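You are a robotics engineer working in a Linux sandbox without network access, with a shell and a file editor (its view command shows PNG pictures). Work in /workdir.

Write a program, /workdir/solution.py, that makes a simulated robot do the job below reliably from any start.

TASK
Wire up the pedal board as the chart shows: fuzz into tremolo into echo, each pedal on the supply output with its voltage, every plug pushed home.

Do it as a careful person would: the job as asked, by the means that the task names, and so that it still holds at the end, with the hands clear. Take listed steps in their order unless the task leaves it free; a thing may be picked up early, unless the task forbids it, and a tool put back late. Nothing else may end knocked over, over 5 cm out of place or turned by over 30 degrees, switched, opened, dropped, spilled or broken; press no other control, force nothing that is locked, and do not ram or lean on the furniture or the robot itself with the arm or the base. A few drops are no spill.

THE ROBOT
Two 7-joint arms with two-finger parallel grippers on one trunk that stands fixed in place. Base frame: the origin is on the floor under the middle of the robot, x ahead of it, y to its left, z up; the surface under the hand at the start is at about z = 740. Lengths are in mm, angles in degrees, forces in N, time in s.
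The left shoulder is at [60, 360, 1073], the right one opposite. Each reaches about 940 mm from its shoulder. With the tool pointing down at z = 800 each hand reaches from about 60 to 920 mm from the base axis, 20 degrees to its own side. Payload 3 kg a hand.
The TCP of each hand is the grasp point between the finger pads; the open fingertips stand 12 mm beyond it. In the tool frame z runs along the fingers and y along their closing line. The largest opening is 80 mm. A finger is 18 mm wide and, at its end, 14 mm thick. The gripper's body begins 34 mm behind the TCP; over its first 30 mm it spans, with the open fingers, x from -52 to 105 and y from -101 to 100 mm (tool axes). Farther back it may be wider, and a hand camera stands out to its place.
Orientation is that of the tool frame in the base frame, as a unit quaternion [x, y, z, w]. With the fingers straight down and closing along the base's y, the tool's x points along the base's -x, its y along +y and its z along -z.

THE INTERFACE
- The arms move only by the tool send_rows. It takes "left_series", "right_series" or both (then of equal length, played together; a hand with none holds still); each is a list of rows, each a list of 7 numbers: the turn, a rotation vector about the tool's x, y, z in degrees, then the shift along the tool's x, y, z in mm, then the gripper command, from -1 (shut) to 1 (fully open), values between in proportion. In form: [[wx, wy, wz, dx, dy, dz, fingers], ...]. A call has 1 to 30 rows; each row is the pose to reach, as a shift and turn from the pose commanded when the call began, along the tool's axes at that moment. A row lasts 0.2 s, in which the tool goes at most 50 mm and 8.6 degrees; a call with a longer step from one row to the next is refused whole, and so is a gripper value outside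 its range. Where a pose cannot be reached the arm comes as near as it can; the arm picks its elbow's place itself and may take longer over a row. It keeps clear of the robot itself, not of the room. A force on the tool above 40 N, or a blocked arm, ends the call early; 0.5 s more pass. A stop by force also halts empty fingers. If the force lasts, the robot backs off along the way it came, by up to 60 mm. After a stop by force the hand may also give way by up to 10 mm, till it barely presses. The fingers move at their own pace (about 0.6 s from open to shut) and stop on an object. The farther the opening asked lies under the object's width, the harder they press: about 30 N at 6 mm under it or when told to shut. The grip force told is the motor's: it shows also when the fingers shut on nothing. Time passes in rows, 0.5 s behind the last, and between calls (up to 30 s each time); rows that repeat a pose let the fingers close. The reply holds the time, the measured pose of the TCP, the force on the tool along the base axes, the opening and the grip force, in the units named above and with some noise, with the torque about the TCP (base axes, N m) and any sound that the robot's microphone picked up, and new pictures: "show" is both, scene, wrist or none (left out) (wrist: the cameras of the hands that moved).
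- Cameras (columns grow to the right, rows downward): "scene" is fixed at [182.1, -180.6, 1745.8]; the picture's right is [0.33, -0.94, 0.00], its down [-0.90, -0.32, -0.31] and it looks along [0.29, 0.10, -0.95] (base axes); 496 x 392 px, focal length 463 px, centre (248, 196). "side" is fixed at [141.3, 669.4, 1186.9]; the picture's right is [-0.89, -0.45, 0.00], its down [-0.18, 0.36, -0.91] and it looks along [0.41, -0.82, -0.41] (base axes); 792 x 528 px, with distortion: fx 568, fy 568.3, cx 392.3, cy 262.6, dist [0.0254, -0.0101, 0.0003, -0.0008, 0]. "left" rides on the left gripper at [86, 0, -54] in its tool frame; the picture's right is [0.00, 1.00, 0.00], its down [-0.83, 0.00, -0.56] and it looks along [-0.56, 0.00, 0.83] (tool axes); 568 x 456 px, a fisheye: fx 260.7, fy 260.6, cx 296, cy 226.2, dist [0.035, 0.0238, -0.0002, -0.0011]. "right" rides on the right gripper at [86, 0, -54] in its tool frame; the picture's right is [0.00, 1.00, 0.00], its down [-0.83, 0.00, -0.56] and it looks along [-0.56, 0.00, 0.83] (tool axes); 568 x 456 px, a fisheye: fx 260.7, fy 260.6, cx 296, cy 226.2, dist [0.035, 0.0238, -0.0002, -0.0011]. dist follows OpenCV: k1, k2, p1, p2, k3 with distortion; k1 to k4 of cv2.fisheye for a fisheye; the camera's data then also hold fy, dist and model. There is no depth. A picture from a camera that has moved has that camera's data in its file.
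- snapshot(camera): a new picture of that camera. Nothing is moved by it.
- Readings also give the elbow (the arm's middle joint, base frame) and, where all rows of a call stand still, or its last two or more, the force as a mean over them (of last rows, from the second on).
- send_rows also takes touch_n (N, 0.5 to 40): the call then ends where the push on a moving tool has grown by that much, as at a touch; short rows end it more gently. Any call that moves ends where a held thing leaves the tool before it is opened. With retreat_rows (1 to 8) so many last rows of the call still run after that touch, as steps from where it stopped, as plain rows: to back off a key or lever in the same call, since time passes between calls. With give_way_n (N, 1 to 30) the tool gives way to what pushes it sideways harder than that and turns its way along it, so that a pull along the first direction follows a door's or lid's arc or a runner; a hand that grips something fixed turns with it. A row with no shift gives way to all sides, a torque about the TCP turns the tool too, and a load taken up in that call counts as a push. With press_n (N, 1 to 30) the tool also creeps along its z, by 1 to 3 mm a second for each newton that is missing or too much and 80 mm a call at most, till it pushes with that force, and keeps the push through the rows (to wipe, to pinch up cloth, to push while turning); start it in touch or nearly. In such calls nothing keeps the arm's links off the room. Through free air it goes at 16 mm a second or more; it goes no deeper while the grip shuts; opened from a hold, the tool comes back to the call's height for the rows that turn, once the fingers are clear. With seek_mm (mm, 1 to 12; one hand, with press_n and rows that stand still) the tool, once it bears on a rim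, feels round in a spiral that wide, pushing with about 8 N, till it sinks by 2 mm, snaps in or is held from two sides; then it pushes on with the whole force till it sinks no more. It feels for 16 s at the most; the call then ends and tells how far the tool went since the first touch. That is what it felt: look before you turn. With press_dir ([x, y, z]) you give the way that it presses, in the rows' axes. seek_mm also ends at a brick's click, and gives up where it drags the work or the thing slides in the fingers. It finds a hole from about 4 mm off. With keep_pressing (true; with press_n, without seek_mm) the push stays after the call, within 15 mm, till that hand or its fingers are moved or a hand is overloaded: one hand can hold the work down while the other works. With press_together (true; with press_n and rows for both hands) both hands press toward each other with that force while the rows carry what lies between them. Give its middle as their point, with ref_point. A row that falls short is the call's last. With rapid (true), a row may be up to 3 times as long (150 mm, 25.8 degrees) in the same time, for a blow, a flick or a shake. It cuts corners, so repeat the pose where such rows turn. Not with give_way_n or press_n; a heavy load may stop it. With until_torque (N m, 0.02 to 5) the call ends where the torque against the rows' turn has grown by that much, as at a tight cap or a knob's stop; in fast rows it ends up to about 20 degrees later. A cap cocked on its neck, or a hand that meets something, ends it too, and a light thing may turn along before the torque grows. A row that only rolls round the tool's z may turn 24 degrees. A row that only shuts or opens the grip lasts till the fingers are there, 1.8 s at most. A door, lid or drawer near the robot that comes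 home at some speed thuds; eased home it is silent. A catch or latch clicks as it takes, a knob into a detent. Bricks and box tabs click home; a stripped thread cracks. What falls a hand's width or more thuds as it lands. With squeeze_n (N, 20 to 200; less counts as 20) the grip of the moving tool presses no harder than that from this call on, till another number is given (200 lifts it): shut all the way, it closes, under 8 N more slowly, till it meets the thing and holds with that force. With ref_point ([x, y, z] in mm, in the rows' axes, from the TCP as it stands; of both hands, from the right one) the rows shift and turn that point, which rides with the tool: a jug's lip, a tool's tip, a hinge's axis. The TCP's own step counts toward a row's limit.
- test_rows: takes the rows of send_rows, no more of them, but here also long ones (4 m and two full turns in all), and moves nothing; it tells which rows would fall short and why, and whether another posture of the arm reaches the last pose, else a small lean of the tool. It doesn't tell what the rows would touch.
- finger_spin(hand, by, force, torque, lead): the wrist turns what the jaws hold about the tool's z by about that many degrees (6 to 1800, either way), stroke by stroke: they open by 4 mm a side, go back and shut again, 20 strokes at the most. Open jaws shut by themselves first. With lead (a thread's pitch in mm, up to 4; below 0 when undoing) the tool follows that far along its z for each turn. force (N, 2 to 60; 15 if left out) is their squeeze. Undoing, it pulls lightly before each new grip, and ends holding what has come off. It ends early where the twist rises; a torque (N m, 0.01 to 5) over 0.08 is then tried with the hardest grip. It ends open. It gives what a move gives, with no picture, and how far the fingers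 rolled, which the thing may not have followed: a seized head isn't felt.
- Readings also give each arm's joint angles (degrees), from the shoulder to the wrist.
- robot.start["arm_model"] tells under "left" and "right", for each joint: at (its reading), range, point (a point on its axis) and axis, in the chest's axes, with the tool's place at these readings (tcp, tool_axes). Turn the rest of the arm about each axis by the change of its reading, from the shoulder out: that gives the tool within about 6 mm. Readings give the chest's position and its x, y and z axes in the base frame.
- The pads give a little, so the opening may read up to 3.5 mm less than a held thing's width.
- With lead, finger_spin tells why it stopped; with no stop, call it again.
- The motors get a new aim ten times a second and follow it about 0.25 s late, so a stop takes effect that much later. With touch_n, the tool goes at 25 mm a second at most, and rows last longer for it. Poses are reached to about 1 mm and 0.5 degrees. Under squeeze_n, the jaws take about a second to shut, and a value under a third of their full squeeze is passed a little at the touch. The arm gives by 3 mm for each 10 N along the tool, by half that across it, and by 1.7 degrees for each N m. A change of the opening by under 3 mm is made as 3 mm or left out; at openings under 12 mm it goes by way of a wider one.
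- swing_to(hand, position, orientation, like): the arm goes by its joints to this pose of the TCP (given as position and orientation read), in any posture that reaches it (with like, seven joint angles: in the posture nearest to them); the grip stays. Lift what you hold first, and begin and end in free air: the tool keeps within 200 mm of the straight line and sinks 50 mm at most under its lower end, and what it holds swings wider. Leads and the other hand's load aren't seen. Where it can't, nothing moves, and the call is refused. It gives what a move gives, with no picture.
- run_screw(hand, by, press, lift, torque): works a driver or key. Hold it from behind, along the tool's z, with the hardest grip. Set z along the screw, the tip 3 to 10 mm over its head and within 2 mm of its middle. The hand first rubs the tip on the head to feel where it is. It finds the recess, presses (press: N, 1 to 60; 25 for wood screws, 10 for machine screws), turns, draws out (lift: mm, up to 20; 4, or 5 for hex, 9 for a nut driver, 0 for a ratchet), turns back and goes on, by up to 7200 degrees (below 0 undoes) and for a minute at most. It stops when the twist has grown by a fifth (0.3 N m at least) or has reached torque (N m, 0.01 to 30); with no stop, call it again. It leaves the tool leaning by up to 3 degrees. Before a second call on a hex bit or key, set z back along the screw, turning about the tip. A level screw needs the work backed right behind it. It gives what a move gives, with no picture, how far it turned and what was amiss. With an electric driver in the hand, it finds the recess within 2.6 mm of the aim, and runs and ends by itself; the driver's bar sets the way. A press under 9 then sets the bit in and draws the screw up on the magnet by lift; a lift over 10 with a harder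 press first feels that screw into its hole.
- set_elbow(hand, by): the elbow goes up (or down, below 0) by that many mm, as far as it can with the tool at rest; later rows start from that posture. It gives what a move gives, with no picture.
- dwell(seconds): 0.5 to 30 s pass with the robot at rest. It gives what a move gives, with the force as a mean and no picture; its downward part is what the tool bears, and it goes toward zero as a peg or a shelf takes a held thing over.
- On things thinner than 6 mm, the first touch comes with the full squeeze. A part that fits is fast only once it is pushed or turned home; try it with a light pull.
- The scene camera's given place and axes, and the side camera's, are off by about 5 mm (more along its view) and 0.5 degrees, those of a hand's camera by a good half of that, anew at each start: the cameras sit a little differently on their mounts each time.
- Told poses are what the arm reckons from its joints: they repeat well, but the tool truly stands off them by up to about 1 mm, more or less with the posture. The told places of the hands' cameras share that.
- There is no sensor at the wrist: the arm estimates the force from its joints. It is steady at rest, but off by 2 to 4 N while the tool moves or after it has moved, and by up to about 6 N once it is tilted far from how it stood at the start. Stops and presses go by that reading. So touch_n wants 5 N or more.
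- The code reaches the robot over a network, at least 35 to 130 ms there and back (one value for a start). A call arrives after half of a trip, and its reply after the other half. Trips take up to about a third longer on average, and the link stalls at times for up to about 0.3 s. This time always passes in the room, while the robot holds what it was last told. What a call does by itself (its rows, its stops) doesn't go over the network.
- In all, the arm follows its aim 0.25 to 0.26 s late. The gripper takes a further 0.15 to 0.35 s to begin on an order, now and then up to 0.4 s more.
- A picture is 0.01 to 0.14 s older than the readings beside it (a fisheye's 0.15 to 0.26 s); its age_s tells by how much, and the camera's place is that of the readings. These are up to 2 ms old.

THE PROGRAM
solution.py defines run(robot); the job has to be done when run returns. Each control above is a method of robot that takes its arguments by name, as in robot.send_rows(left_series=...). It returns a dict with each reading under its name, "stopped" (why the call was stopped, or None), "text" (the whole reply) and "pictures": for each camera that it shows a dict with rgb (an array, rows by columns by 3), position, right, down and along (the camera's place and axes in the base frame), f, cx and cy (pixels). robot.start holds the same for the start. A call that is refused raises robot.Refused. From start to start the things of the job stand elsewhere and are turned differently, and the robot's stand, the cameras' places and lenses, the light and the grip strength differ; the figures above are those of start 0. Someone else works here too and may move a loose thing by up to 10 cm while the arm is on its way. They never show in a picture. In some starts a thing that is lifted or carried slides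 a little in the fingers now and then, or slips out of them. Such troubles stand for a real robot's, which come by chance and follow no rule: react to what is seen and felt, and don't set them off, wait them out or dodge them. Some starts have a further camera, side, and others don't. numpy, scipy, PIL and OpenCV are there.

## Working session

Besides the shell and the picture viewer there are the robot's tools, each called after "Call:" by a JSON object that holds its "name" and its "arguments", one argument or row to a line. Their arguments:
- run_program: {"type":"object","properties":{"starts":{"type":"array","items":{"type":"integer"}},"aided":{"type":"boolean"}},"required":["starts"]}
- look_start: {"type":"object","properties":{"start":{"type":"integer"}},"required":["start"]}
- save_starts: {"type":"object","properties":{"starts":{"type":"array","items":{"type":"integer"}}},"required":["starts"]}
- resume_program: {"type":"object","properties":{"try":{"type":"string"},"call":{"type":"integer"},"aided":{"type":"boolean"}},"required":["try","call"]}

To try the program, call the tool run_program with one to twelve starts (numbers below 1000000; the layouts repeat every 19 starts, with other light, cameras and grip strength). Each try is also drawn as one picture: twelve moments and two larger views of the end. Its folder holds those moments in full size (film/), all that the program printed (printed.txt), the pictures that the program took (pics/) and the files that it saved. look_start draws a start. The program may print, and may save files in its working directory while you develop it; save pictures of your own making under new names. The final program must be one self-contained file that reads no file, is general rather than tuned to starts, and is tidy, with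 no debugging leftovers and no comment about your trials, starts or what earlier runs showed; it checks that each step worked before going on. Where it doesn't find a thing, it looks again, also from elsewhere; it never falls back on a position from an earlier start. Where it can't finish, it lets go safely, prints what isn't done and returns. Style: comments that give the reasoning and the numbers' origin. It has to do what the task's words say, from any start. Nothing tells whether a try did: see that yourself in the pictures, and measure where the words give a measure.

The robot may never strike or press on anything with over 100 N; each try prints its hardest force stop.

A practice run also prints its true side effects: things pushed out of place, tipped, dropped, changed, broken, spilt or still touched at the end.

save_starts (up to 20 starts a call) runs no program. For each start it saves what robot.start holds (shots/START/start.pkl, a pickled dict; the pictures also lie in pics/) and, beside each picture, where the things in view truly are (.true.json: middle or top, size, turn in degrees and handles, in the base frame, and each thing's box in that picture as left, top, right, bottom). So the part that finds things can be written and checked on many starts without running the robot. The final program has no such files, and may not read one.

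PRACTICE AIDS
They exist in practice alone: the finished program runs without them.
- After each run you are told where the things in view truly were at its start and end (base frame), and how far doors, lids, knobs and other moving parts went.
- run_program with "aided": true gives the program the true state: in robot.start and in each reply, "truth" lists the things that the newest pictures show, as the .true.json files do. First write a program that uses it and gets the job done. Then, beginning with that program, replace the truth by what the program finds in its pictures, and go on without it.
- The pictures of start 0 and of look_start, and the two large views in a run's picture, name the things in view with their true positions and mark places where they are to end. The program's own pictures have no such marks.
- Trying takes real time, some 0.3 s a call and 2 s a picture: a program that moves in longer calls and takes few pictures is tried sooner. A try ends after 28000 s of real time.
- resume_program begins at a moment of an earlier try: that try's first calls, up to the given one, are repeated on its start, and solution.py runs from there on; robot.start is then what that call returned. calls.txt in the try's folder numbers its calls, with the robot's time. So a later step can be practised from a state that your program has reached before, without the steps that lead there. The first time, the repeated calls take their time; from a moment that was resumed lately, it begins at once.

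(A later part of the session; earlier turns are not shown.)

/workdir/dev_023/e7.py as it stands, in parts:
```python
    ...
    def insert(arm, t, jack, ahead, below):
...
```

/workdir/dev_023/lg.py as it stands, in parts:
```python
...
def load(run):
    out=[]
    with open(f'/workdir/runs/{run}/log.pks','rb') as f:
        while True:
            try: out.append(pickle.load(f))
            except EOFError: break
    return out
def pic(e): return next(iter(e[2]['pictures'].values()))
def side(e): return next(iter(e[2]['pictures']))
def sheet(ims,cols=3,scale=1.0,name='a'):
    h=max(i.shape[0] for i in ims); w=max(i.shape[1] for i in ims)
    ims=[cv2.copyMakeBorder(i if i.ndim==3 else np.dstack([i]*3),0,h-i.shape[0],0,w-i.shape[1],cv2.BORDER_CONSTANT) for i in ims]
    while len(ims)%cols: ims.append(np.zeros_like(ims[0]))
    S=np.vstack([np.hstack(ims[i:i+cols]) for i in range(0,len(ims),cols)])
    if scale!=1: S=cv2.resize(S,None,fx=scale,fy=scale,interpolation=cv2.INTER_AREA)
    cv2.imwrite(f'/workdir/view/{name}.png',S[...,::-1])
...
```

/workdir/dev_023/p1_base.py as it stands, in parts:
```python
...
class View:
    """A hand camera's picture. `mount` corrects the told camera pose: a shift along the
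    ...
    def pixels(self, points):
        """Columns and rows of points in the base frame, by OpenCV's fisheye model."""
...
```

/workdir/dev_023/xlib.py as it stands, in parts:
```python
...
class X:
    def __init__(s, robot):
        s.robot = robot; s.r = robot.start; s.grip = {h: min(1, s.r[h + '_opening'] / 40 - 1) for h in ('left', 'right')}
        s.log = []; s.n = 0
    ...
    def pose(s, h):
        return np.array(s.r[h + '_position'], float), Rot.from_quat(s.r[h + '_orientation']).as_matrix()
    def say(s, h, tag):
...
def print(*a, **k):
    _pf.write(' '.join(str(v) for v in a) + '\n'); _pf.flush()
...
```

```bash
cd /workdir/dev; sed -n 1,330p p1_base.py
```

```text
"""Wire up the pedal board: fuzz into tremolo into echo, each pedal on its own supply voltage.

The hand cameras find the board and are calibrated on the rings of its jacks. Then each step maps
the table, finds the loose plugs and makes one move: it plugs one in, or first frees it from its
neighbours. A plug counts as home once it is heard to snap, and all are looked at in the end.
"""
import contextlib
import itertools
from dataclasses import dataclass, replace

import cv2
import numpy as np
from scipy import ndimage
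from scipy.optimize import least_squares
from scipy.spatial.distance import cdist
from scipy.spatial.transform import Rotation

# ---------------------------------------------------------------------------------------------
# Dimensions, in mm and degrees, measured in rectified hand-camera pictures.
# Board coordinates: a runs from the jack faces into the board, b along them to the left, and
# heights count from the table.
# ---------------------------------------------------------------------------------------------
UP = np.array([0.0, 0.0, 1.0])
TABLE_Z = 740.0                 # as given; the pictures and a touch of the fingers refine it

BOXES = {"supply": 165.0, "echo": 55.0, "fuzz": -55.0, "tremolo": -165.0}    # b of their middles
BOX_HUES = {"echo": 170.0, "fuzz": 24.0, "tremolo": 272.0}                   # teal, orange, purple
BOX_WIDTH, BOX_DEPTH, BOX_TOP = 94.0, 120.0, 66.0
PLATE = (-3.0, 131.0, -222.0, 222.0)    # the plate under the boxes: a from, a to, b from, b to
KNOB_FRONT, KNOB_TOP = 26.0, 80.0
JACK_HEIGHT = 40.0
# Each jack by its printed label: b of its middle and the radius of its white ring.
JACKS = {
    "supply 9 V": (197.0, 7.8), "supply 12 V": (165.0, 7.8), "supply 18 V": (133.0, 7.8),
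    "echo IN": (86.0, 9.3), "echo 12 V": (55.0, 7.8), "echo OUT": (24.0, 9.3),
    "fuzz IN": (-24.0, 9.3), "fuzz 9 V": (-55.0, 7.8), "fuzz OUT": (-86.0, 9.3),
    "tremolo IN": (-134.0, 9.3), "tremolo 18 V": (-165.0, 7.8), "tremolo OUT": (-196.0, 9.3),
}
HOLE_RADIUS = 3.5
SEAT = -1.0     # a of the front of a handle that is home: the ring's thickness

FINGERTIP = 12.5                # beyond the TCP
FINGER_HALF_WIDTH = 9.0
FINGER_THICKNESS = 14.0
HOVER = 102.0                   # with the TCP this high, the whole hand clears the knobs


class Trouble(Exception):
    """A step did not work out; the message says which."""


def unit(heading):
    angle = np.radians(heading)
    return np.stack([np.cos(angle), np.sin(angle), np.zeros_like(angle)], -1)


def heading_of(vector):
    return float(np.degrees(np.arctan2(vector[1], vector[0])))


def wrapped(angle):
    return (angle + 180.0) % 360.0 - 180.0


def tool_axes(heading, lean=0.0):
    """The tool's axes as columns. The hand camera is behind the fingers and looks along
    `heading`; with a `lean` the fingers point that much forward of straight down."""
    return Rotation.from_euler("yz", [180.0 - lean, heading], degrees=True).as_matrix()


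# ---------------------------------------------------------------------------------------------
# Pictures
# ---------------------------------------------------------------------------------------------
class View:
    """A hand camera's picture. `mount` corrects the told camera pose: a shift along the
    camera's own axes and a turn about them."""

    RIM = 1.03      # rad off the axis; the lens's dark rim begins a little farther out

    def __init__(self, picture, mount, hand=()):
        self.picture = picture
        self.hand = hand        # point sets of the hand's parts that are in the picture too
        self.rgb = picture["rgb"]
        told = np.array([picture["right"], picture["down"], picture["along"]], float)
        self.position = np.asarray(picture["position"], float) + mount[:3] @ told
        self.axes = Rotation.from_rotvec(mount[3:], degrees=True).as_matrix() @ told

    def pixels(self, points):
        """Columns and rows of points in the base frame, by OpenCV's fisheye model."""
        picture = self.picture
        local = (np.asarray(points, float) - self.position) @ self.axes.T
        off_axis = np.hypot(local[..., 0], local[..., 1]) + 1e-9
        angle = np.arctan2(off_axis, local[..., 2])
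        scale = angle * np.polyval([*picture["dist"][::-1], 1.0], angle ** 2) / off_axis
        return np.stack([picture["cx"] + picture["f"] * scale * local[..., 0],
                         picture["cy"] + picture["fy"] * scale * local[..., 1]], -1)

    def sample(self, points, image):
        """The values of `image`, which has the picture's size, at a 2-D array of points."""
        where = self.pixels(points).astype(np.float32)
        return cv2.remap(image, where[..., 0], where[..., 1], cv2.INTER_LINEAR)

    def open_pixels(self, solids):
        """1 where the picture shows neither the lens's rim, the hand nor one of the `solids`."""
        picture = self.picture
        mask = np.zeros(self.rgb.shape[:2], np.uint8)
        rim = picture["f"] * self.RIM * np.polyval([*picture["dist"][::-1], 1.0], self.RIM ** 2)
        cv2.circle(mask, (round(picture["cx"]), round(picture["cy"])), round(rim), 1, -1)
        for parts, margin in ((self.hand, 14), (solids, 3)):
            for points in parts:
                outline = cv2.convexHull(self.pixels(points).round().astype(np.int32))
                cv2.fillConvexPoly(mask, outline, 0)
                cv2.polylines(mask, [outline], True, 0, margin)
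        return mask.astype(np.float32)

    def hues(self):
        return cv2.cvtColor(self.rgb.astype(np.float32) / 255.0, cv2.COLOR_RGB2HSV)

    def whiteness(self):
        """The weakest colour channel: high on the rings, low on all four boxes."""
        return self.rgb.min(axis=2).astype(np.float32)


# ---------------------------------------------------------------------------------------------
# The board
# ---------------------------------------------------------------------------------------------
@dataclass
class Board:
    origin: np.ndarray      # on the table, under the middle of the row of jack faces
    heading: float          # the way that plugs go in

    def point(self, a, b, height=0.0):
        a, b, height = (np.asarray(v, float)[..., None] for v in (a, b, height))
        return self.origin + a * unit(self.heading) + b * unit(self.heading + 90.0) + height * UP

    def coordinates(self, points):
        offset = np.asarray(points, float) - self.origin
        return offset @ unit(self.heading), offset @ unit(self.heading + 90.0), offset[..., 2]

    def jack(self, name):
        return self.point(0.0, JACKS[name][0], JACK_HEIGHT)


def board_by_colour(views):
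    """The board to within some 20 mm, from the teal, orange and purple boxes in their order.
    The chart has the same colours. But it stands higher, so views from different places
    disagree about where it is."""
    cell = 5.0
    x, y = np.meshgrid(np.arange(250.0, 1000.0, cell), np.arange(-650.0, 650.0, cell), indexing="ij")
    halfway_up = np.stack([x, y, np.full_like(x, TABLE_Z + 43.0)], -1)
    covers = {}
    for name, box_hue in BOX_HUES.items():
        # The table's wood has nearly the orange's hue, but half its saturation.
        least, spread = (0.68, 12.0) if name == "fuzz" else (0.3, 25.0)
        seen = []
        for view in views:
            hue, saturation, value = np.moveaxis(view.hues(), 2, 0)
            mask = (abs(wrapped(hue - box_hue)) < spread) & (saturation > least) & (value > 0.1)
            seen.append(view.sample(halfway_up, mask.astype(np.float32)))
        covers[name] = ndimage.uniform_filter(np.median(seen, axis=0), (BOX_DEPTH / cell + 4, BOX_WIDTH / cell))
    best, board = 0.0, None
    for heading in np.arange(-45.0, 45.1, 1.5):
        score = sum(ndimage.shift(cover, -BOXES[name] * unit(heading + 90.0)[:2] / cell, order=1)
                    for name, cover in covers.items())
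        cell_at = np.unravel_index(score.argmax(), score.shape)
        if score[cell_at] > best:
            middle = np.array([x[cell_at], y[cell_at], TABLE_Z])
            best, board = score[cell_at], Board(middle - BOX_DEPTH / 2 * unit(heading), heading)
    return board if best > 1.2 else None    # of 3 for three boxes that are colour all over


def board_by_rings(view, rough):
    """The board to within 2 mm: the pose near `rough` that puts most white rings where seen.
    A jack with a plug in it simply adds nothing."""
    white = cv2.GaussianBlur(view.whiteness(), (0, 0), 0.7)
    turn = np.radians(np.arange(0, 360, 60))
    jack_b, radius = np.array(list(JACKS.values())).T[:, :, None]
    # Per jack: six points on the ring, six just outside it and its middle.
    radii = np.concatenate([np.tile((radius + HOLE_RADIUS) / 2, 6), np.tile(radius + 3.0, 6), 0 * radius], 1)
    turn = np.r_[turn, turn, 0.0]
    shifts = np.array([[x, y, 0.0] for x in np.arange(-36, 37, 2.0) for y in np.arange(-36, 37, 2.0)])
    best, board = 0.0, rough
    for heading in rough.heading + np.arange(-8.0, 8.1, 0.75):
        pattern = Board(rough.origin, heading).point(0.0, jack_b + radii * np.cos(turn),
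                                                     JACK_HEIGHT + radii * np.sin(turn))
        seen = view.sample(shifts[:, None] + pattern.reshape(-1, 3), white).reshape(len(shifts), 12, 13)
        ring = np.sort(seen[..., :6], axis=2)[..., :3].mean(2)
        contrast = ring - np.maximum(seen[..., 6:12].mean(2), seen[..., 12])
        score = np.clip(contrast, 0, None).sum(1)
        if score.max() > best:
            best, board = score.max(), Board(rough.origin + shifts[score.argmax()], heading)
    return board


def find_rings(view, board, reach):
    """The pixels of all free jacks that are seen within `reach` mm of where `board` has them."""
    per_mm, half = 3.0, 11.0
    white = view.whiteness()
    span = np.arange(-round(half * per_mm), round(half * per_mm) + 1) / per_mm
    distance = np.hypot(span[:, None], span)
    span = np.arange(-round((half + reach) * per_mm), round((half + reach) * per_mm) + 1) / per_mm
    found = {}
    for name, (b, radius) in JACKS.items():
        face = board.point(0.0, b + span[None, :], JACK_HEIGHT + span[:, None])
        size = np.linalg.norm(view.pixels(board.point(0.0, b + np.array([1, 0]), JACK_HEIGHT + np.array([0, 1])))
                              - view.pixels(board.jack(name)), axis=1).min()
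        if size < 0.55:     # px per mm: any smaller and the hole blurs away
            continue
        ring = ((distance > HOLE_RADIUS) & (distance < radius)).astype(np.float32)
        ring = cv2.GaussianBlur(ring, (0, 0), 0.8 * per_mm / size)
        match = cv2.matchTemplate(view.sample(face, white), ring, cv2.TM_CCOEFF_NORMED)
        row, column = np.unravel_index(match.argmax(), match.shape)
        if match[row, column] < 0.88 or not (0 < row < len(match) - 1 and 0 < column < len(match) - 1):
            continue
        height = (row + peak_offset(match[row - 1:row + 2, column]) - len(match) // 2) / per_mm
        along = (column + peak_offset(match[row, column - 1:column + 2]) - len(match) // 2) / per_mm
        found[name] = view.pixels(board.point(0.0, b + along, JACK_HEIGHT + height))
    return found


def peak_offset(three):
    """Where a parabola through three values peaks, from the middle one."""
    return 0.5 * (three[0] - three[2]) / min(three[0] - 2 * three[1] + three[2], -1e-9)


def fit_board(pictures, board, mount, calibrate=False):
    """The board's pose that best explains the rings in the pictures, and with `calibrate` the
    camera's mount too. Gives both, and for each picture the jacks that were seen in it."""
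    def unpack(values):
        return Board(values[:3], values[3]), (values[4:] if calibrate else mount)

    def misses(values):
        trial, trial_mount = unpack(values)
        views = [View(picture, trial_mount) for picture in pictures]
        parts = [(view.pixels([trial.jack(name) for name in seen]) - list(seen.values())).ravel()
                 for view, seen in zip(views, rings) if seen]
        if not calibrate:       # the board stays on the table, and one ring alone can't turn it
            return np.concatenate([*parts, (values[2:] - first[2:]) * [10.0, 0.1]])
        # A ring is seen to about 0.3 px; the mount is told to about 3 mm and 0.3 degrees.
        return np.concatenate([*parts, trial_mount * np.repeat([0.1, 1.0], 3),
                               np.full(4, 0.7 * (values[2] - TABLE_Z))])

    first = values = np.r_[board.origin, board.heading, mount if calibrate else []]
    for reach in (9.0, 3.0):
        board, mount = unpack(values)
        rings = [find_rings(View(picture, mount), board, reach) for picture in pictures]
        if not any(rings):
            break
        values = least_squares(misses, values, loss="soft_l1", f_scale=0.4).x
    return *unpack(values), [set(seen) for seen in rings]


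class Table(Board):
    """The table's front left corner and the heading that leads inward from its front edge."""

    def margin(self, points):
        """How far points are from those two edges. The other two are far from the leads."""
        a, b, _ = self.coordinates(points)
        return np.minimum(a, -b)


def find_table(views, board):
    """An edge of the table is the line across which the pictures darken most, all along it."""
    pictures = [(view, np.log(view.rgb[..., 1] + np.float32(10.0)), view.open_pixels([])) for view in views]

    def edge(inward, distances, along):
        points = Board(board.origin, inward).point(-distances[:, None], along)
        total, count = 0.0, 10.0
        for view, green, free in pictures:
            seen = ndimage.minimum_filter1d(view.sample(points, free), 25, axis=0) > 0.99
            # Cords are darker than the wood on both sides: closing wipes them out.
            wood = ndimage.grey_closing(view.sample(points, green), (15, 1))
            fall = np.clip(-ndimage.gaussian_filter1d(wood, 2.0, axis=0, order=1), -0.05, 0.05)
            total, count = total + (fall * seen).sum(1), count + seen.sum(1)
        score = total / count
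        return score.max(), distances[score.argmax()], inward

    _, front, heading = max(edge(inward, np.arange(120.0, 480.0), np.arange(-300.0, 301.0, 10.0))
                            for inward in board.heading + np.arange(-20.0, 20.1, 0.5))
    _, left, _ = edge(heading - 90.0, np.arange(PLATE[3] + 20.0, 600.0), np.arange(30.0 - front, 0.0, 5.0))
    return Table(Board(board.origin, heading).point(-front, left), heading)


# ---------------------------------------------------------------------------------------------
# The arms
# ---------------------------------------------------------------------------------------------
class Arm:
    """One arm. Its poses are a TCP position, a heading and a lean (see `tool_axes`)."""

    def __init__(self, robot, readings, side):
        self.robot, self.readings, self.side = robot, readings, side
        self.sign = 1.0 if side == "left" else -1.0
        self.model = robot.start["arm_model"][side]
        self.chest = np.array(robot.start["chest position"], float)
        self.shoulder = self.chest + self.model["point"][0]
        self.opening = 80.0         # as last asked for
        self.snaps = 0              # heard so far: a plug snaps as it goes home,
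        self.popped = False         # and pops as it comes out
        self.mount = np.zeros(6)    # see View
        self.table_z = TABLE_Z      # as this arm measures it: the two differ by about 1 mm

    def reading(self, name):
        return np.array(self.readings[f"{self.side}_{name}"], float)

    @property
    def position(self):
        return self.reading("position")

    @property
    def axes(self):
        return Rotation.from_quat(self.reading("orientation")).as_matrix()

    @property
    def heading(self):
        """Counted on from zero the way the wrist has turned, so it may pass 180 degrees."""
        by_wrist = heading_of(self.position - self.shoulder) + self.sign * self.reading("joint angles")[6]
        return by_wrist + wrapped(heading_of(self.axes[:, 1]) - 90.0 - by_wrist)

    @property
    def lean(self):
        fingers = self.axes[:, 2]
        return float(np.degrees(np.arctan2(fingers @ unit(self.heading), -fingers[2])))

    def wrist_heading(self, position, heading):
        """Of the headings a full turn apart, the one nearest the middle of the wrist's range."""
        middle = heading_of(position - self.shoulder) + self.sign * np.mean(self.model["range"][6])
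        return middle + wrapped(heading - middle)

    def kinematics(self, angles):
        """The TCP, the tool's axes and the Jacobian (per radian) at these joint angles."""
```

```bash
cd /workdir; grep -nE "MOVE|grasp short|pre |seek depth|push |no snap|stroke|TRIAL|lay at" runs/030_start142/out.txt | cut -c1-190 | sed -n 1,110p
```

```text
10:  MOVE 106 right lay aside patch (-72,167,76) -> tremolo IN cost 4.5 along -15.0 slant -45 lean 0.0 open 42 
11:    grasp short 0.3 width 11.6 force [1.4 0.7 0.3] 
12:    lay at (-180,135,90)
19:  MOVE 160 right plug in patch (-185,143,102) -> tremolo IN cost 0.2 along -15.0 slant 0 lean 0.0 open 19 
20:    grasp short -0.4 width 11.6 force [1.8 1.7 1.2] 
21:    pre  11.6 [0.6 1.5 0. ] [ 23.5  29.5 -15.  127.   16.8  25.3  -8.2]
23:    seek depth 19.6 off [-10.4   0.3   0.2] 0
24:      push 13.0 -3.5 F [-8.5 -1.1  2.1] 0 pitch 0.0 
26:      push 14.5 1.0 F [-14.9  -1.6   3.3] 1 pitch 0.0 
31:  MOVE 230 right lay aside patch (-123,179,68) -> fuzz OUT cost 4.9 along -15.0 slant -45 lean 0.0 open 42 
33:    grasp short 5.4 width 11.8 force [ 1.1 -1.1  1.9] 
34:    lay at (-85,180,0)
40:  MOVE 274 right plug in patch (-80,196,57) -> fuzz OUT cost 2.4 along -15.0 slant -15 lean 0.0 open 24 
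41:    grasp short 1.9 width 11.6 force [0.  1.6 5.5] 
43:    TRIAL True 446 [ 2.9  6.1 -1.2] 11.5
44:    pre  11.5 [0.6 0.9 0.1] [ 24.6  29.  -11.4 126.8  13.5  25.   -0.9]
46:    seek depth 18.6 off [-11.4   0.2  -0.2] 0
47:      push 13.0 -6.1 F [-9.2 -1.5  0.6] 0 pitch 0.0 
49:      push 14.5 1.0 F [-15.4  -1.7   4.5] 1 pitch 0.0 
56:  MOVE 390 right lay aside power (-132,99,84) -> tremolo 18 V cost 6.1 along -15.0 slant 0 lean 0.0 open 16 
58:    grasp short 3.4 width 8.4 force [1.3 0.7 0.4] 
59:    lay at (-179,95,90)
65:  MOVE 436 right sweep power (-78,85,84) -> tremolo 18 V cost 5.1 along -13.0 slant -90 lean 0.0 open 0 [-44.    1.7   0. ]
73:  MOVE 466 right plug in power (-116,85,85) -> tremolo 18 V cost 5.5 along -15.0 slant 0 lean 0.0 open 16 
74:    grasp short 2.3 width 8.5 force [-0.1 -0.2  5.3] 
75:    pre  8.5 [ 0.5  0.7 -0.8] [ 15.1  30.5 -10.7 123.5  12.4  26.9  -8.6]
77:    seek depth 4.9 off [-4.6 -0.4 -1.5] 0
79:      push 13.0 0.4 F [-13.    0.1   3.5] 1 pitch -2.2 
85:  MOVE 539 right plug in power (-170,-280,-170) -> supply 18 V cost 0.0 along -15.0 slant 0 lean 0.0 open 16 
86:    grasp short 0.5 width 8.5 force [1.6 0.7 0.4] 
87:    TRIAL False 548 [ 2.8  0.9 -0.8] 8.5
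92:  MOVE 624 right plug in power (-165,-320,140) -> supply 18 V cost 0.0 along -15.0 slant 0 lean 0.0 open 16 
93:    grasp short 0.4 width 8.5 force [1.6 1.1 0.3] 
94:    TRIAL False 548 [0.7 1.9 0.2] 8.5
100:  MOVE 711 right plug in power (-150,-367,-179) -> supply 18 V cost 0.0 along -15.0 slant 0 lean 0.0 open 16 
101:    grasp short 0.2 width 8.5 force [1.4 1.2 0. ] 
102:    TRIAL False 548 [ 1.7  1.7 -1.2] 8.5
108:  MOVE 814 right plug in power (-166,-406,125) -> supply 18 V cost 0.0 along -15.0 slant 0 lean 0.0 open 16 
109:    grasp short -0.3 width 8.5 force [1.7 0.7 0.5] 
110:    TRIAL False 547 [ 1.3  0.6 -0.5] 8.5
116:  MOVE 912 right plug in power (-181,93,92) -> supply 18 V cost 4.6 along -15.0 slant 0 lean 0.0 open 16 
117:    grasp short 2.2 width 8.5 force [2.  0.7 3.8] 
119:    TRIAL True 496 [ 2.3  3.7 -1.7] 8.5
120:    pre  8.5 [ 0.5 -0.1  0.5] [ 47.2  40.1 -16.2 106.3  17.9  35.9  16.9]
122:    seek depth 9.6 off [ 0.1 -0.4 -1.8] 1
123:      push 13.0 1.5 F [-13.   -2.8   3. ] 1 pitch -3.4 
128:  MOVE 1066 right plug in patch (-119,289,92) -> tremolo OUT cost 0.5 along -15.0 slant 0 lean 0.0 open 19 
129:    grasp short -0.1 width 11.8 force [ 2.7 -1.4 -0.8] 
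130:    pre  11.8 [ 1.1  0.6 -1.1] [ 19.2  29.6 -17.1 127.3  18.8  25.4 -16.5]
132:    seek depth 19.7 off [-10.3   0.8   0.2] 0
134:      push 13.0 0.9 F [-7.   1.1  0.4] 1 pitch 0.0 
139:  MOVE 1159 right plug in patch (-177,108,80) -> echo IN cost 0.2 along -15.0 slant 0 lean 0.0 open 19 
140:    grasp short -0.2 width 11.8 force [ 2.   0.5 -0.5] 
141:    pre  11.8 [ 1.7  0.3 -1.4] [ 38.9  34.9 -10.1 115.7  11.6  30.2  16.9]
143:    seek depth 18.0 off [-12.    0.1  -0.1] 0
144:      push 13.0 -4.5 F [-7.2 -1.7 -0.2] 0 pitch 0.0 
146:      push 14.5 -0.1 F [-14.2  -3.2   2.9] 1 pitch 0.0 
154:  MOVE 1246 right lay aside power (-195,-720,-96) -> fuzz 9 V cost 5.9 along -34.0 slant 0 lean 0.0 open 16 
168:  MOVE 1313 right drag power (-168,-721,-105) -> fuzz 9 V cost 9.1 along -78.0 slant -144 lean 0.0 open 16 [84.3 50.9  0. ]
179:  MOVE 1377 right lay aside power (-206,-705,-113) -> fuzz 9 V cost 4.8 along 4.75 slant 0 lean 0.0 open 16 
180:    grasp short 0.4 width 8.5 force [ 1.1  0.2 -0.1] 
181:    lay at (-227,-492,-120)
186:  MOVE 1452 right plug in power (-229,-493,-121) -> fuzz 9 V cost 0.0 along -15.0 slant 0 lean 0.0 open 16 
187:    grasp short -0.5 width 8.8 force [1.3 0.1 0.1] 
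188:    pre  8.8 [ 1.4  0.3 -0.9] [  1.   32.3  12.6 120.9 -13.9  28.2  20.9]
190:    seek depth 6.8 off [-2.7 -0.3 -0.3] 0
192:      push 13.0 2.0 F [-13.1  -0.4   2.7] 1 pitch 0.0 
196:  MOVE 1534 right plug in power (-128,-350,-99) -> supply 9 V cost 2.6 along -15.0 slant 0 lean 0.0 open 16 
197:    grasp short 0.2 width 8.5 force [2.6 0.5 0.5] 
199:    TRIAL True 454 [ 2.3  4.1 -1.7] 8.5
200:    pre  8.5 [ 1.2  0.2 -0.8] [ 22.8  44.7  14.9  97.5 -16.3  40.3  42.7]
201:    seek depth 9.1 off [-0.4  1.   3.7] 0
202:      push 13.0 9.9 F [-7.9  4.9 -5.8] 0 pitch 5.0 
203:      no snap -9.9 [-2.2 -5.5] False
204:    lay at (-145,-340,0)
218:  MOVE 1789 right lay aside power (-158,-354,-70) -> supply 9 V cost 5.6 along -22.0 slant -180 lean 0.0 open 16 
219:    grasp short 0.5 width 8.5 force [2.6 1.1 0.1] 
220:    lay at (-112,-392,-60)
224:  MOVE 1834 right plug in power (-74,-384,30) -> supply 9 V cost 0.0 along -15.0 slant 0 lean 0.0 open 16 
225:    grasp short -0.2 width 9.0 force [2.2 0.2 0.9] 
227:    TRIAL True 465 [ 3.8  9.6 -2.6] 9.0
228:    pre  8.8 [ 2.   2.  -0.6] [35.7 44.9  0.3 95.3  0.4 39.6 33.6]
230:    seek depth 5.5 off [-4.  -0.2  0.8] 0
231:      push 13.0 4.6 F [-11.7  -0.7   4.5] 0 pitch 0.0 
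232:      no snap -4.6 [-1.4 -0.3] False
233:    lay at (-164,-320,0)
246:  MOVE 2087 right plug in power (-224,-193,164) -> fuzz 9 V cost 0.0 along -15.0 slant 0 lean 0.0 open 16 
247:    grasp short 0.4 width 8.5 force [1.7 0.6 0.8] 
248:    pre  8.5 [ 2.   0.4 -0.2] [ 18.4  32.4  -3.2 119.2   3.7  28.4  12.1]
250:    seek depth 5.8 off [-3.7 -0.5 -1. ] 0
252:      push 13.0 0.8 F [-14.    0.5   3.2] 1 pitch 0.0 
258:  MOVE 2164 right plug in power (-158,-610,-130) -> supply 9 V cost 0.0 along -15.0 slant 0 lean 0.0 open 16 
259:    grasp short 0.0 width 8.5 force [2.1 0.7 0.4] 
260:    TRIAL False 549 [2.5 0.6 0.4] 8.5
265:  MOVE 2250 right plug in power (-206,-245,-167) -> supply 9 V cost 0.0 along -15.0 slant 0 lean 0.0 open 16 
266:    grasp short 0.7 width 8.8 force [1.9 0.7 0.3] 
267:    TRIAL False 548 [2.5 1.2 0.2] 8.8
272:  MOVE 2336 right plug in power (-176,-407,131) -> supply 9 V cost 1.5 along -15.0 slant 0 lean 0.0 open 16 
273:    grasp short 1.1 width 8.7 force [ 2.1 -0.4  2.6] 
275:    TRIAL True 498 [ 3.2  3.9 -1.3] 8.7
276:    pre  8.7 [ 1.4  0.6 -0.1] [43.  46.6 -8.5 92.3 10.  41.6 29.3]
278:    seek depth 7.5 off [-2.   0.4  3.1] 0
279:      push 13.0 5.1 F [-11.6  -1.4   3.6] 0 pitch 5.0 
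280:      no snap -5.1 [-1.8 -1.6] False
281:    lay at (-164,-340,0)
286:  MOVE 2495 right plug in power (-161,-345,-16) -> supply 9 V cost 1.8 along -15.0 slant 0 lean 0.0 open 16 
287:    grasp short 0.9 width 9.0 force [ 1.6 -0.1  2.6] 
288:    pre  9.0 [2.1 0.1 0. ] [38.7 48.  -3.8 89.3  4.5 42.8 33.9]
290:    seek depth 6.0 off [-3.5 -0.1  2.2] 0
291:      push 13.0 7.8 F [-9.   1.6  0.9] 0 pitch 3.4 
```

```bash
cd /workdir/dev; sed -n 330,496p p1_base.py; cat devjob.py
```

```text
        """The TCP, the tool's axes and the Jacobian (per radian) at these joint angles."""
        model = self.model
        turns = Rotation.from_rotvec(np.array(model["axis"]) * (angles - model["at"])[:, None],
                                     degrees=True).as_matrix()
        turned, shift, points, axes = np.eye(3), self.chest, [], []
        for turn, point, axis in zip(turns, model["point"], model["axis"]):
            points.append(turned @ point + shift)
            axes.append(turned @ axis)
            turned = turned @ turn
            shift = points[-1] - turned @ point
        tcp = turned @ model["tcp"] + shift
        jacobian = np.hstack([np.cross(axes, tcp - points), axes]).T
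        return tcp, turned @ np.array(model["tool_axes"]).T, jacobian

    def posture(self, position, heading, lean):
        """Joint angles for the pose with the elbow as high as the joints' ranges let it be,
        or None. The elbow keeps 45 degrees of bend, as a straight arm feels forces poorly."""
        low, high = (np.array(self.model["range"]) + [6.0, -6.0]).T
        low[3] = 45.0
        bearing = heading_of(position - self.shoulder)
        wrist = self.sign * (self.wrist_heading(position, heading) - bearing)
        angles = np.clip([-self.sign * bearing, 25.0, 0.0, 120.0, 0.0, 35.0, wrist], low, high)
        axes, weights = tool_axes(heading, lean), np.repeat([0.003, 1.0], 3)
        for _ in range(40):
            tcp, tool, jacobian = self.kinematics(angles)
            miss = np.r_[position - tcp, Rotation.from_matrix(axes @ tool.T).as_rotvec()] * weights
            if np.linalg.norm(miss) < 0.002:
                return angles
            jacobian = jacobian * weights[:, None]
            free = np.array([1.0, 1.0, 0.2, 1.0, 1.0, 1.0, 1.0])
            for _ in range(2):      # the second time without the joints that are at their ends
                reduced = jacobian * free
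                step = free * np.degrees(reduced.T @ np.linalg.solve(reduced @ reduced.T + 1e-4 * np.eye(6), miss))
                free = free * ~((angles <= low) & (step < 0) | (angles >= high) & (step > 0))
            angles = np.clip(angles + step * min(1.0, 20.0 / max(abs(step).max(), 1e-9)), low, high)
        return None

    def call(self, control, **arguments):
        try:
            reply = getattr(self.robot, control)(**arguments)
        except self.robot.Refused as refusal:
            raise Trouble(f"{control} was refused: {refusal}") from refusal
        self.readings.update(reply)
        self.snaps += "snap" in str(reply.get("heard"))
        self.popped |= "pop" in str(reply.get("heard"))
        return reply

    def rows(self, poses, **options):
        """Play poses (position, axes), one a row."""
        position, axes = self.position, self.axes
        fingers = self.opening / 40.0 - 1.0
        series = [[*Rotation.from_matrix(axes.T @ turn).as_rotvec(degrees=True).tolist(),
                   *(axes.T @ (point - position)).tolist(), fingers] for point, turn in poses]
        return self.call("send_rows", **{f"{self.side}_series": series}, **options)

    def roughly_reaches(self, positions, headings, slack=0.0):
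        """A quick test for many low poses. It is on the safe side of what `posture` finds for an
        upright hand, and with a `slack` of 1 on the other side, for any lean used here."""
        x, y = (positions - self.shoulder)[..., :2].T
        wrist = wrapped(headings - np.degrees(np.arctan2(y, x)) - self.sign * np.mean(self.model["range"][6]))
        return (abs(np.hypot(x, y) - 542.0) < 222.0 + 130.0 * slack) & (abs(wrist) < 145.0 + 20.0 * slack)

    def reaches(self, position, heading, lean):
        """Whether the hand can get to the pose from above, without the elbow far to one side."""
        if not self.roughly_reaches(position, heading, slack=1.0):
            return False
        for z in {position[2], max(position[2], self.table_z + HOVER)}:
            angles = self.posture(np.r_[position[:2], z], heading, lean)
            if angles is None or abs(angles[2]) > 35.0:
                return False
        return True

    def move(self, position=None, heading=None, lean=None, pace=40.0, rest=0, **options):
        """Go straight to a pose at `pace` mm a row, then stand for `rest` rows. A `heading`
        is taken as it is, so that it also sets which way round the wrist turns."""
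        start = np.r_[self.position, self.heading, self.lean]
        goal = np.r_[start[:3] if position is None else position,
                     start[3] if heading is None else heading, start[4] if lean is None else lean]
        turn_pace = np.clip(pace / 5.0, 2.0, 7.5)
        count = int(max(1, np.ceil(np.linalg.norm((goal - start)[:3]) / pace),
                        np.ceil(np.linalg.norm((goal - start)[3:]) / turn_pace)))
        steps = np.linspace(start, goal, count + 1)
        # The way bends round the shoulder, so as to come no nearer to it than its ends are.
        outward = steps[:, :2] - self.shoulder[:2]
        radii = np.linalg.norm(outward, axis=1, keepdims=True)
        steps[:, :2] += outward * np.clip(min(radii[0], radii[-1], 340.0) / radii - 1.0, 0.0, 0.2)
        poses = [(step[:3], tool_axes(*step[3:])) for step in steps[1:]]
        show = options.pop("show", None)
        while len(poses) > 22:      # a call then turns less than half a turn
            reply = self.rows(poses[:20], **options)
            if reply["stopped"]:
                return reply
            poses = poses[20:]
        return self.rows(poses + poses[-1:] * rest, **options, **({"show": show} if show else {}))

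    def go(self, position, heading=None, lean=None, **options):
        """A move that has to arrive."""
        axes = tool_axes(self.heading if heading is None else heading, self.lean if lean is None else lean)
        reply = self.move(position, heading, lean, **options)
        if (np.linalg.norm(self.position - position) > 4.0
                or Rotation.from_matrix(axes.T @ self.axes).magnitude() > np.radians(3.0)):
            raise Trouble(f"the {self.side} hand did not arrive: {reply['stopped'] or 'out of reach'}")
        return reply

    def guard(self):
        """A move with a plug stops if a cord is caught, before that can drag the board along."""
        return {"touch_n": 8.0} if self.holding() else {}

    def rise(self, height=HOVER):
        if self.position[2] < self.table_z + height - 3.0:
            if self.move(np.r_[self.position[:2], self.table_z + height], pace=25.0, **self.guard())["stopped"]:
                raise Trouble(f"the {self.side} hand is held back")

    def travel(self, position, heading, lean=0.0, **options):
        """Go to a pose above everything, by a way above everything."""
        heading = self.wrist_heading(position, heading)
        self.rise()
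        options.update(self.guard())
        try:
            return self.go(position, heading, lean, **options)
        except Trouble:
            dbg('    no arrival', self.side, self.position - position, round(self.heading - heading), self.reading("joint angles"), self.posture(position, heading, lean))
            if self.holding():
                raise
            self.swing(position, heading, lean)
            return self.go(position, heading, lean, **options)

    def swing(self, position, heading, lean):
        """Take the upright posture above a place. The hand may sink by 50 mm on the way."""
        self.rise(190.0)
        position = np.r_[position[:2], max(position[2], self.table_z + 190.0)]
        wanted = self.posture(position, heading, lean)
        if wanted is not None:
            with contextlib.suppress(Trouble):
                self.call("swing_to", hand=self.side, position=position.tolist(), like=wanted.tolist(),
                          orientation=Rotation.from_matrix(tool_axes(heading, lean)).as_quat().tolist())
        dbg('      swung', self.reading("joint angles"))

    def raise_elbow(self):
        """The arm lets its elbow drift sideways from move to move, which costs the wrist range."""
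        wanted = self.posture(self.position, self.heading, self.lean)
        if wanted is not None and abs(self.reading("joint angles")[2] - wanted[2]) > 30.0:
            self.swing(self.position, self.heading, self.lean)

    def park(self):
        """Out to this arm's own side, where the other one has the table to itself."""
        self.rise(180.0)
        self.move(np.array([380.0, self.sign * 620.0, self.table_z + 310.0]), 0.0, 0.0)
        self.raise_elbow()

    def fingers(self, opening, rows=4, **options):
        """Open to that width, or shut for 0; the rows give the fingers their second."""
        self.opening = opening
        return self.rows([(self.position, self.axes)] * rows, **options)

    def holding(self):
        return self.opening == 0.0 and self.reading("opening") > 2.0

    def look(self, position, heading, lean=0.0):
        """Travel to a pose and take a picture. A picture is up to 0.26 s older than the camera
        pose told with it, hence the rest."""
        reply = self.travel(position, heading, lean, pace=22.0 if self.holding() else 40.0, rest=3, show="wrist")
        if self.side not in reply["pictures"]:
            reply = self.call("snapshot", camera=self.side)
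        hand = [lattice(*part, step=10.0) @ self.axes.T + self.position
                for part in hand_parts(self.reading("opening"))[:5]]
        return View(reply["pictures"][self.side], self.mount, hand)

def _truth(self): return [t for t in self.robot.last.get('truth', []) if 'plug' in t['name']]
def _note(self):
    self.robot.extra[self.arm.side] = (self.board.origin, self.board.heading, self.arm.mount); self.robot.extra['plugged'] = set(self.plugged)
def _ab(self, p):
    if p is None: return '-'
    a, b, _ = self.board.coordinates(p.shoulder); return '(%d,%d,%d)' % (a, b, wrapped(p.heading - self.board.heading))
def _report(self, found):
    dbg('SURVEY', round(self.arm.readings['clock']), 'pic', self.robot.e, 'board', self.board.origin[:2], round(self.board.heading, 1), ' | '.join(l.kind.name[1] + ' ' + ' '.join(self.ab(e) + ('' if e in self.lying else '?') + ('' if e is None or e.score > .7 else '%.2f' % e.score) for e in l.ends) for l in self.leads if l.ends), 'extra', [self.ab(p) for k in found for p in found[k] if p not in self.lying])
    im = render(self.scene, self.lying); cv2.imwrite('scene%03d.jpg' % self.robot.e, im[..., ::-1])
def render(sc, plugs):
    w = np.argwhere(sc.detail > 0); lo, hi = w.min(0), w.max(0); l = sc.layers[lo[0]:hi[0], lo[1]:hi[1]]
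    im = np.ascontiguousarray(np.clip(l[...,RED,None]*[255,40,40]+l[...,METAL,None]*[60,200,255]*(1-l[...,BLACK,None])+l[...,BARE,None]*[230,220,190]+l[...,HIDDEN,None]*[90,90,130]+np.clip(1-l.sum(2),0,1)[...,None]*[60,120,60],0,255).astype(np.uint8))
    P = lambda p: (int(round(p[1]-sc.CORNER[1]-lo[1])), int(round(p[0]-sc.CORNER[0]-lo[0])))
    for p in plugs: cv2.line(im, P(p.point(-p.kind.handle)), P(p.point(0)), (0,255,0), 1); cv2.circle(im, P(p.point(0)), 3, (0,160,0), 1)
    return im[::-1, ::-1]
def _inhand(self, plug):
    T = _truth(self); arm = self.arm
    if not T: return ''
    t = min(T, key=lambda u: np.linalg.norm(np.array(u['centre']) - arm.position))
    return '%s yaw %d tilt %s' % (arm.axes.T @ (np.array(t['centre']) - arm.position), wrapped(2 * (t['yaw'] - 90 - arm.heading)) / 2, t['tilt'])
def _seated(self, jack):
    T = _truth(self)
    if not T: return ''
    t = min(T, key=lambda u: np.linalg.norm(np.array(u['centre']) - self.board.jack(jack)))
    return np.array(self.board.coordinates(t['centre'])) - [-3.4 if 'red' in t['name'] else -13.8, JACKS[jack][0], 40]
def _final(self):
    dbg('END plugged', len(self.plugged), 'doubts', self.doubts, 'clock', round(self.arm.readings['clock']), 'pics', self.robot.k)
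Job.note, Job.ab, Job.report, Job.inhand, Job.seated, Job.final = _note, _ab, _report, _inhand, _seated, _final
```

```bash
cd /workdir; grep -nE "MOVE|grasp short|pre |seek depth|push |no snap|stroke|TRIAL|lay at" runs/030_start142/out.txt | cut -c1-150 | sed -n 111,170p; echo; for r in runs/029_* runs/023_* runs/022_*; do echo "$r $(grep -c 'seek depth' $r/out.txt) seeks, nosnap $(grep -c 'no snap' $r/out.txt) out $(grep -c 'no snap.*False' $r/out.txt)"; done | awk '{print $1,$2,$5,$7}' | tr '\n' ';'
```

```text
292:      no snap -7.8 [-1.4 -0.8] False
293:    lay at (-124,-319,0)
298:  MOVE 2641 right plug in power (-120,-323,-12) -> supply 9 V cost 0.8 along -15.0 slant 0 lean 0.0 open 16 
299:    grasp short -0.6 width 9.0 force [ 1.9 -0.3  0.3] 
300:    pre  9.0 [ 1.4 -0.2 -0.1] [ 19.5  52.4  19.3  84.7 -20.7  46.5  48.6]
302:    seek depth 8.6 off [-0.9  1.7  2.5] 0
303:      push 13.0 12.1 F [-8.4  3.4 -1.3] 0 pitch 4.5 
304:      no snap -12.0 [-3.9 -0.7] False
305:    lay at (-104,-320,0)
309:  MOVE 2756 right plug in power (-100,-327,-10) -> supply 9 V cost 0.8 along -15.0 slant 0 lean 0.0 open 16 
310:    grasp short 0.0 width 8.8 force [ 2.  -0.2  0.7] 
311:    pre  8.8 [ 1.  -0.9  0.8] [ 19.8  55.3  19.2  79.  -20.6  48.9  50.6]
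313:    seek depth 6.9 off [-2.6  0.5  3.3] 0
314:      push 13.0 7.3 F [-8.2  1.4  1.2] 0 pitch 5.0 
315:      no snap -7.3 [-1.7 -1.1] False
316:    lay at (-84,-320,0)
320:  MOVE 2908 right plug in power (-80,-323,-6) -> supply 9 V cost 1.6 along -15.0 slant 0 lean 0.0 open 16 
321:    grasp short -0.6 width 9.0 force [ 1.5 -0.4  0.6] 
322:    pre  9.0 [ 2.2 -0.7 -1.1] [ 22.1  57.3  16.7  74.2 -18.5  51.1  50.1]
323:    seek depth 8.2 off [-1.3  0.7  5. ] 0
324:      push 13.0 15.6 F [-7.5  1.9 -1.8] 0 pitch 5.0 
325:      no snap -15.6 [-4.2 -5.8] False
326:    lay at (-84,-300,0)
331:  MOVE 3034 right plug in power (-83,-305,-13) -> supply 9 V cost 1.6 along -15.0 slant 0 lean 0.0 open 16 
332:    grasp short 0.6 width 9.0 force [2.  0.3 0.4] 
333:    pre  9.0 [ 2.  -0.8 -0.5] [ 23.6  61.5  15.1  65.5 -16.4  54.7  50.5]
334:    seek depth 5.3 off [-4.2  0.7  3.8] 0
335:      push 13.0 14.5 F [-4.8  4.  -4.3] 0 pitch 5.0 
336:      no snap -14.5 [-3.5 -3.9] False
337:    lay at (-84,-300,0)
351:  MOVE 3269 left lay aside power (-149,-195,143) -> fuzz 9 V cost 3.9 along -22.0 slant 0 lean -10.0 open 16 
358:  MOVE 3353 right plug in power (-152,-205,143) -> fuzz 9 V cost 0.2 along -15.0 slant 0 lean 0.0 open 16 
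359:    grasp short -0.2 width 8.5 force [ 1.  -0.2  1.5] 
360:    pre  8.5 [ 0.5 -0.3 -0.2] [ 25.1  38.1  -8.7 109.1   9.8  33.5  23.1]
362:    seek depth 10.1 off [ 0.6  0.5 -1.3] 1
363:      push 13.0 0.8 F [-11.8   0.6   5.8] 1 pitch -2.6 
367:  MOVE 3424 right lay aside power (-154,-370,-132) -> supply 9 V cost 3.5 along -22.0 slant -180 lean 0.0 open 16 
373:  MOVE 3500 right plug in power (-157,-369,-136) -> supply 9 V cost 4.2 along -15.0 slant -15 lean 0.0 open 21 
374:    grasp short 0.4 width 9.0 force [ 1.2 -1.5  5.5] 
376:    TRIAL True 449 [ 2.7  5.5 -2.2] 9.0
377:    pre  8.8 [ 2.1 -0.6 -0.2] [31.6 65.7  1.9 55.7 -1.9 58.4 46.7]
378:    seek depth 1.0 off [-8.5  1.  -5.7] 0
379:      push 13.0 -0.8 F [-4.2  2.5 -0.1] 0 pitch -3.5 
380:      push 14.5 1.1 F [-5.1  2.6 -1. ] 0 pitch -7.0 
381:      push 16.0 1.8 F [-6.8  3.7 -1.3] 0 pitch -9.8 
382:      no snap -2.2 [-0.3  4. ] False
383:    lay at (-146,-367,-29)
388:  MOVE 3657 right plug in power (-122,-391,-46) -> supply 9 V cost 1.2 along -15.0 slant 0 lean 10.0 open 16 
389:    grasp short -0.1 width 8.5 force [1.2 0.5 0.5] 
390:    pre  8.5 [ 1.4 -0.8 -0.4] [ 31.2  61.9   4.   64.7 -14.5  47.9  55.8]
392:    seek depth 9.5 off [0.  0.6 2. ] 0
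394:      push 13.0 13.5 F [-9.   2.2  0.5] 1 pitch 3.8 
398:  MOVE 3757 right plug in power (-161,-232,-2) -> echo 12 V cost 0.0 along -15.0 slant 0 lean 0.0 open 16 
399:    grasp short -0.3 width 8.5 force [1.7 0.5 0.7] 
400:    pre  8.5 [ 1.1 -0.1 -0.6] [24.6 47.9 -0.6 89.4  0.7 42.7 39.3]
402:    seek depth 9.9 off [ 0.4 -0.1 -0.6] 1
403:      push 13.0 0.5 F [-12.5  -0.3   3.1] 1 pitch 0.0 
409:  MOVE 3848 right plug in power (-211,-50,133) -> supply 12 V cost 3.9 along -15.0 slant 15 lean 0.0 open 21 
410:    grasp short 2.6 width 8.5 force [3.3 1.5 2.4] 
411:    pre  8.5 [0.8 0.  0. ] [ 40.9  65.3 -17.9  58.9  18.8  58.4  38.9]

runs/029_start115 11 1 1;runs/029_start119 10 0 0;runs/029_start120 11 1 1;runs/029_start123 10 0 0;runs/029_start124 10 1 0;runs/029_start125 10 0 0;runs/029_start127 10 0 0;runs/029_start128 10 0 0;runs/029_start129 10 0 0;runs/029_start139 10 0 0;runs/029_start158 19 7 6;runs/029_start177 12 1 1;runs/023_start100 13 3 3;runs/023_start101 15 5 4;runs/023_start103 10 0 0;runs/023_start106 6 0 0;runs/023_start107 10 1 0;runs/023_start110 12 2 1;runs/023_start111 10 0 0;runs/023_start112 11 1 1;runs/023_start113 10 0 0;runs/023_start96 11 2 1;runs/023_start98 10 0 0;runs/023_start99 10 0 0;runs/022_start76 12 2 2;runs/022_start77 13 3 1;runs/022_start78 10 1 0;runs/022_start80 10 0 0;runs/022_start82 11 0 0;runs/022_start83 10 0 0;runs/022_start85 10 0 0;runs/022_start86 11 1 1;runs/022_start89 10 2 0;runs/022_start90 11 1 1;runs/022_start91 10 0 0;runs/022_start93 10 0 0;
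```

```bash
cd /workdir/dev; cat lg.py; cat devlog.py; sed -n 1,75p p2_see.py; ls -t *.py | head -8
```

```text
import pickle,glob,sys,numpy as np,cv2
def load(run):
    out=[]
    with open(f'/workdir/runs/{run}/log.pks','rb') as f:
        while True:
            try: out.append(pickle.load(f))
            except EOFError: break
    return out
def pic(e): return next(iter(e[2]['pictures'].values()))
def side(e): return next(iter(e[2]['pictures']))
def sheet(ims,cols=3,scale=1.0,name='a'):
    h=max(i.shape[0] for i in ims); w=max(i.shape[1] for i in ims)
    ims=[cv2.copyMakeBorder(i if i.ndim==3 else np.dstack([i]*3),0,h-i.shape[0],0,w-i.shape[1],cv2.BORDER_CONSTANT) for i in ims]
    while len(ims)%cols: ims.append(np.zeros_like(ims[0]))
    S=np.vstack([np.hstack(ims[i:i+cols]) for i in range(0,len(ims),cols)])
    if scale!=1: S=cv2.resize(S,None,fx=scale,fy=scale,interpolation=cv2.INTER_AREA)
    cv2.imwrite(f'/workdir/view/{name}.png',S[...,::-1])
if __name__=='__main__':
    L=load(sys.argv[1])
    if len(sys.argv)<3: print([(i,e[0],side(e)[0],e[1]) for i,e in enumerate(L)]); sys.exit()
    ims=[]
    for i in map(int,sys.argv[2].split(',')):
        im=np.ascontiguousarray(pic(L[i])['rgb'][::-1,::-1] if side(L[i]) in('left','right') else pic(L[i])['rgb']); cv2.putText(im,f'{i} {L[i][0]}',(5,20),0,0.6,(255,255,0),2); ims.append(im)
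    sheet(ims,int(sys.argv[3]) if len(sys.argv)>3 else 3,float(sys.argv[4]) if len(sys.argv)>4 else 1)


# ---- development only ----
import pickle as _pickle, time as _time, builtins as _b
_pf = open('out.txt', 'w')
def dbg(*a):
    _pf.write(' '.join(str(v) for v in a) + '\n'); _pf.flush()
np.set_printoptions(precision=1, suppress=True, linewidth=200)
class Logged:
    def __init__(s, robot):
        s._r = robot; s.start = robot.start; s.Refused = robot.Refused; s.n = 0; s.k = 0; s.e = 0; s.tag = ''; s.last = dict(robot.start); s.extra = {}
        s.f = open('log.pks', 'wb')
    def __getattr__(s, name):
        def f(**kw):
            r = getattr(s._r, name)(**kw)
            if name != 'test_rows':
                s.n += 1
                s.last.update(r)
                if r.get('pictures'):
                    _pickle.dump((s.tag, s.n, {k: v for k, v in s.last.items() if k != 'arm_model'}, dict(s.extra)), s.f); s.f.flush(); s.k += len(r["pictures"]); s.e += 1
                if r.get('stopped') or r.get('heard'): dbg('      call', s.n, name, 't', r['clock'], r.get('heard', ''), '|', (r.get('stopped') or '')[:130])
            return r
        return f


# ---------------------------------------------------------------------------------------------
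# The leads
# ---------------------------------------------------------------------------------------------
@dataclass(frozen=True)
class Kind:
    """A kind of lead. Places along a plug count forward from its shoulder, the front of the
    handle, which bears on the jack once the plug is home."""
    name: str
    layer: int          # of the Scene
    radius: float       # of the handle
    handle: float       # its length
    pin: float          # its length
    cord_radius: float
    cord_lengths: tuple     # the shortest and the longest


RED, BLACK, METAL, BARE, HIDDEN = range(5)      # the layers of a Scene
PATCH = Kind("patch", RED, radius=6.5, handle=28.0, pin=30.0, cord_radius=2.5, cord_lengths=(424.0, 432.0))
POWER = Kind("power", BLACK, radius=5.0, handle=26.0, pin=9.5, cord_radius=1.5, cord_lengths=(420.0, 468.0))
PLUG_TAIL = 38.0        # from the shoulder back to where the cord begins, in both kinds
PIN_RADIUS = 3.2


@dataclass(eq=False)
class Plug:
    kind: Kind
    shoulder: np.ndarray
    heading: float
    score: float = 1.0

    def point(self, along, across=0.0):
        along, across = (np.asarray(v, float)[..., None] for v in (along, across))
        return self.shoulder + along * unit(self.heading) + across * unit(self.heading + 90.0)

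    def distance(self, other):
        return float(np.linalg.norm((self.shoulder - other.shoulder)[:2]))

    def covers(self, points, margin, tail=PLUG_TAIL):
        """Which points lie within `margin` of the plug, seen from above."""
        offset = points - self.shoulder
        along, across = offset @ unit(self.heading), abs(offset @ unit(self.heading + 90.0))
        radius = np.where(along > margin, PIN_RADIUS, self.kind.radius)
        return (along > -tail - margin) & (along < self.kind.pin + margin) & (across < radius + margin)


def lattice(*spans, step):
    """Points that fill a box, given by its (from, to) along each axis."""
    lines = [np.linspace(low, high, int(np.ceil(abs(high - low) / most)) + 1)
             for (low, high), most in zip(spans, np.broadcast_to(step, len(spans)))]
    return np.stack(np.meshgrid(*lines, indexing="ij"), -1).reshape(-1, len(spans))


def hand_parts(opening):
    """The hand as boxes in the tool frame; the first five are what its own camera sees of it."""
    half = opening / 2.0
    parts = []
    for side in (1.0, -1.0):
        parts.append(((-9.0, 9.0), (side * half, side * (half + FINGER_THICKNESS)), (-8.0, FINGERTIP)))
        parts.append(((-10.0, 10.0), (side * (half + 5.0), side * (half + 29.0)), (-35.0, -8.0)))
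    return parts + [((-22.0, 22.0), (-100.0, 100.0), (-90.0, -34.0)),      # body
                    ((-52.0, -22.0), (-20.0, 20.0), (-90.0, -44.0)),       # block on its front
                    ((60.0, 112.0), (-25.0, 25.0), (-90.0, -44.0))]        # camera


def board_parts(plugged):
    """The board and the plugs in it as boxes in board coordinates."""
    parts = [(PLATE[:2], (b, b + PLATE[3] / 2), (8.0, 20.0)) for b in np.linspace(*PLATE[2:], 5)[:4]]
    parts += [((0.0, BOX_DEPTH), (b - BOX_WIDTH / 2, b + BOX_WIDTH / 2), (20.0, BOX_TOP)) for b in BOXES.values()]
    parts += [((KNOB_FRONT, 60.0), (BOXES[name] - 40.0, BOXES[name] + 40.0), (BOX_TOP, KNOB_TOP)) for name in BOX_HUES]
    return parts + [((-PLUG_TAIL, 0.0), (JACKS[name][0] - 6.5, JACKS[name][0] + 6.5),
                     (JACK_HEIGHT - 6.5, JACK_HEIGHT + 6.5)) for name in plugged]


_t.py
p4_job.py
_e.py
p3_plan.py
rep.py
ins2.py
home.py
p1_base.py
```

```bash
cd /workdir/dev; cat > _t2.py <<'EOF'
import sys,re; sys.path.insert(0,'/workdir'); sys.path.insert(0,'.')
import importlib.util,numpy as np,cv2
from lg import *
src=open('p1_base.py').read()+open('p2_see.py').read()
exec(src)
run=sys.argv[1]
L=load(run)
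ims=[]
for i,e in enumerate(L):
    if e[0]!='jack': continue
    s=side(e); r=e[2]; 
    if r[s+'_opening']>10: continue
    mount=e[3][s][2]
    v=View(pic(e),mount)
    P=np.array(r[s+'_position']); R=Rotation.from_quat(r[s+'_orientation']).as_matrix()
    im=v.rgb.astype(np.float32)
    im=np.clip((im/255)**0.6*255,0,255).astype(np.uint8)
    c=v.pixels(P+R@[0,0,7.]); c0=int(c[0])-30; r0=int(c[1])-50
    crop=cv2.resize(im[r0:r0+150,c0:c0+60],None,fx=3,fy=3,interpolation=cv2.INTER_CUBIC)
    for x in (-24.5,-15,11,23):
        p=(v.pixels(P+R@[x,0,7.])-[c0,r0])*3+1
        cv2.line(crop,(0,int(p[1])),(15,int(p[1])),(0,255,0),1)
    cv2.putText(crop,f"{i} {r[s+'_opening']} t{int(r['clock'])}",(2,14),0,0.45,(255,255,0),1)
    ims.append(crop)
sel=ims if len(sys.argv)<3 else [ims[int(k)] for k in sys.argv[2].split(',')]
print(len(ims))
sheet(sel,9)
EOF
python3 _t2.py 030_start142
```

```text
17
```

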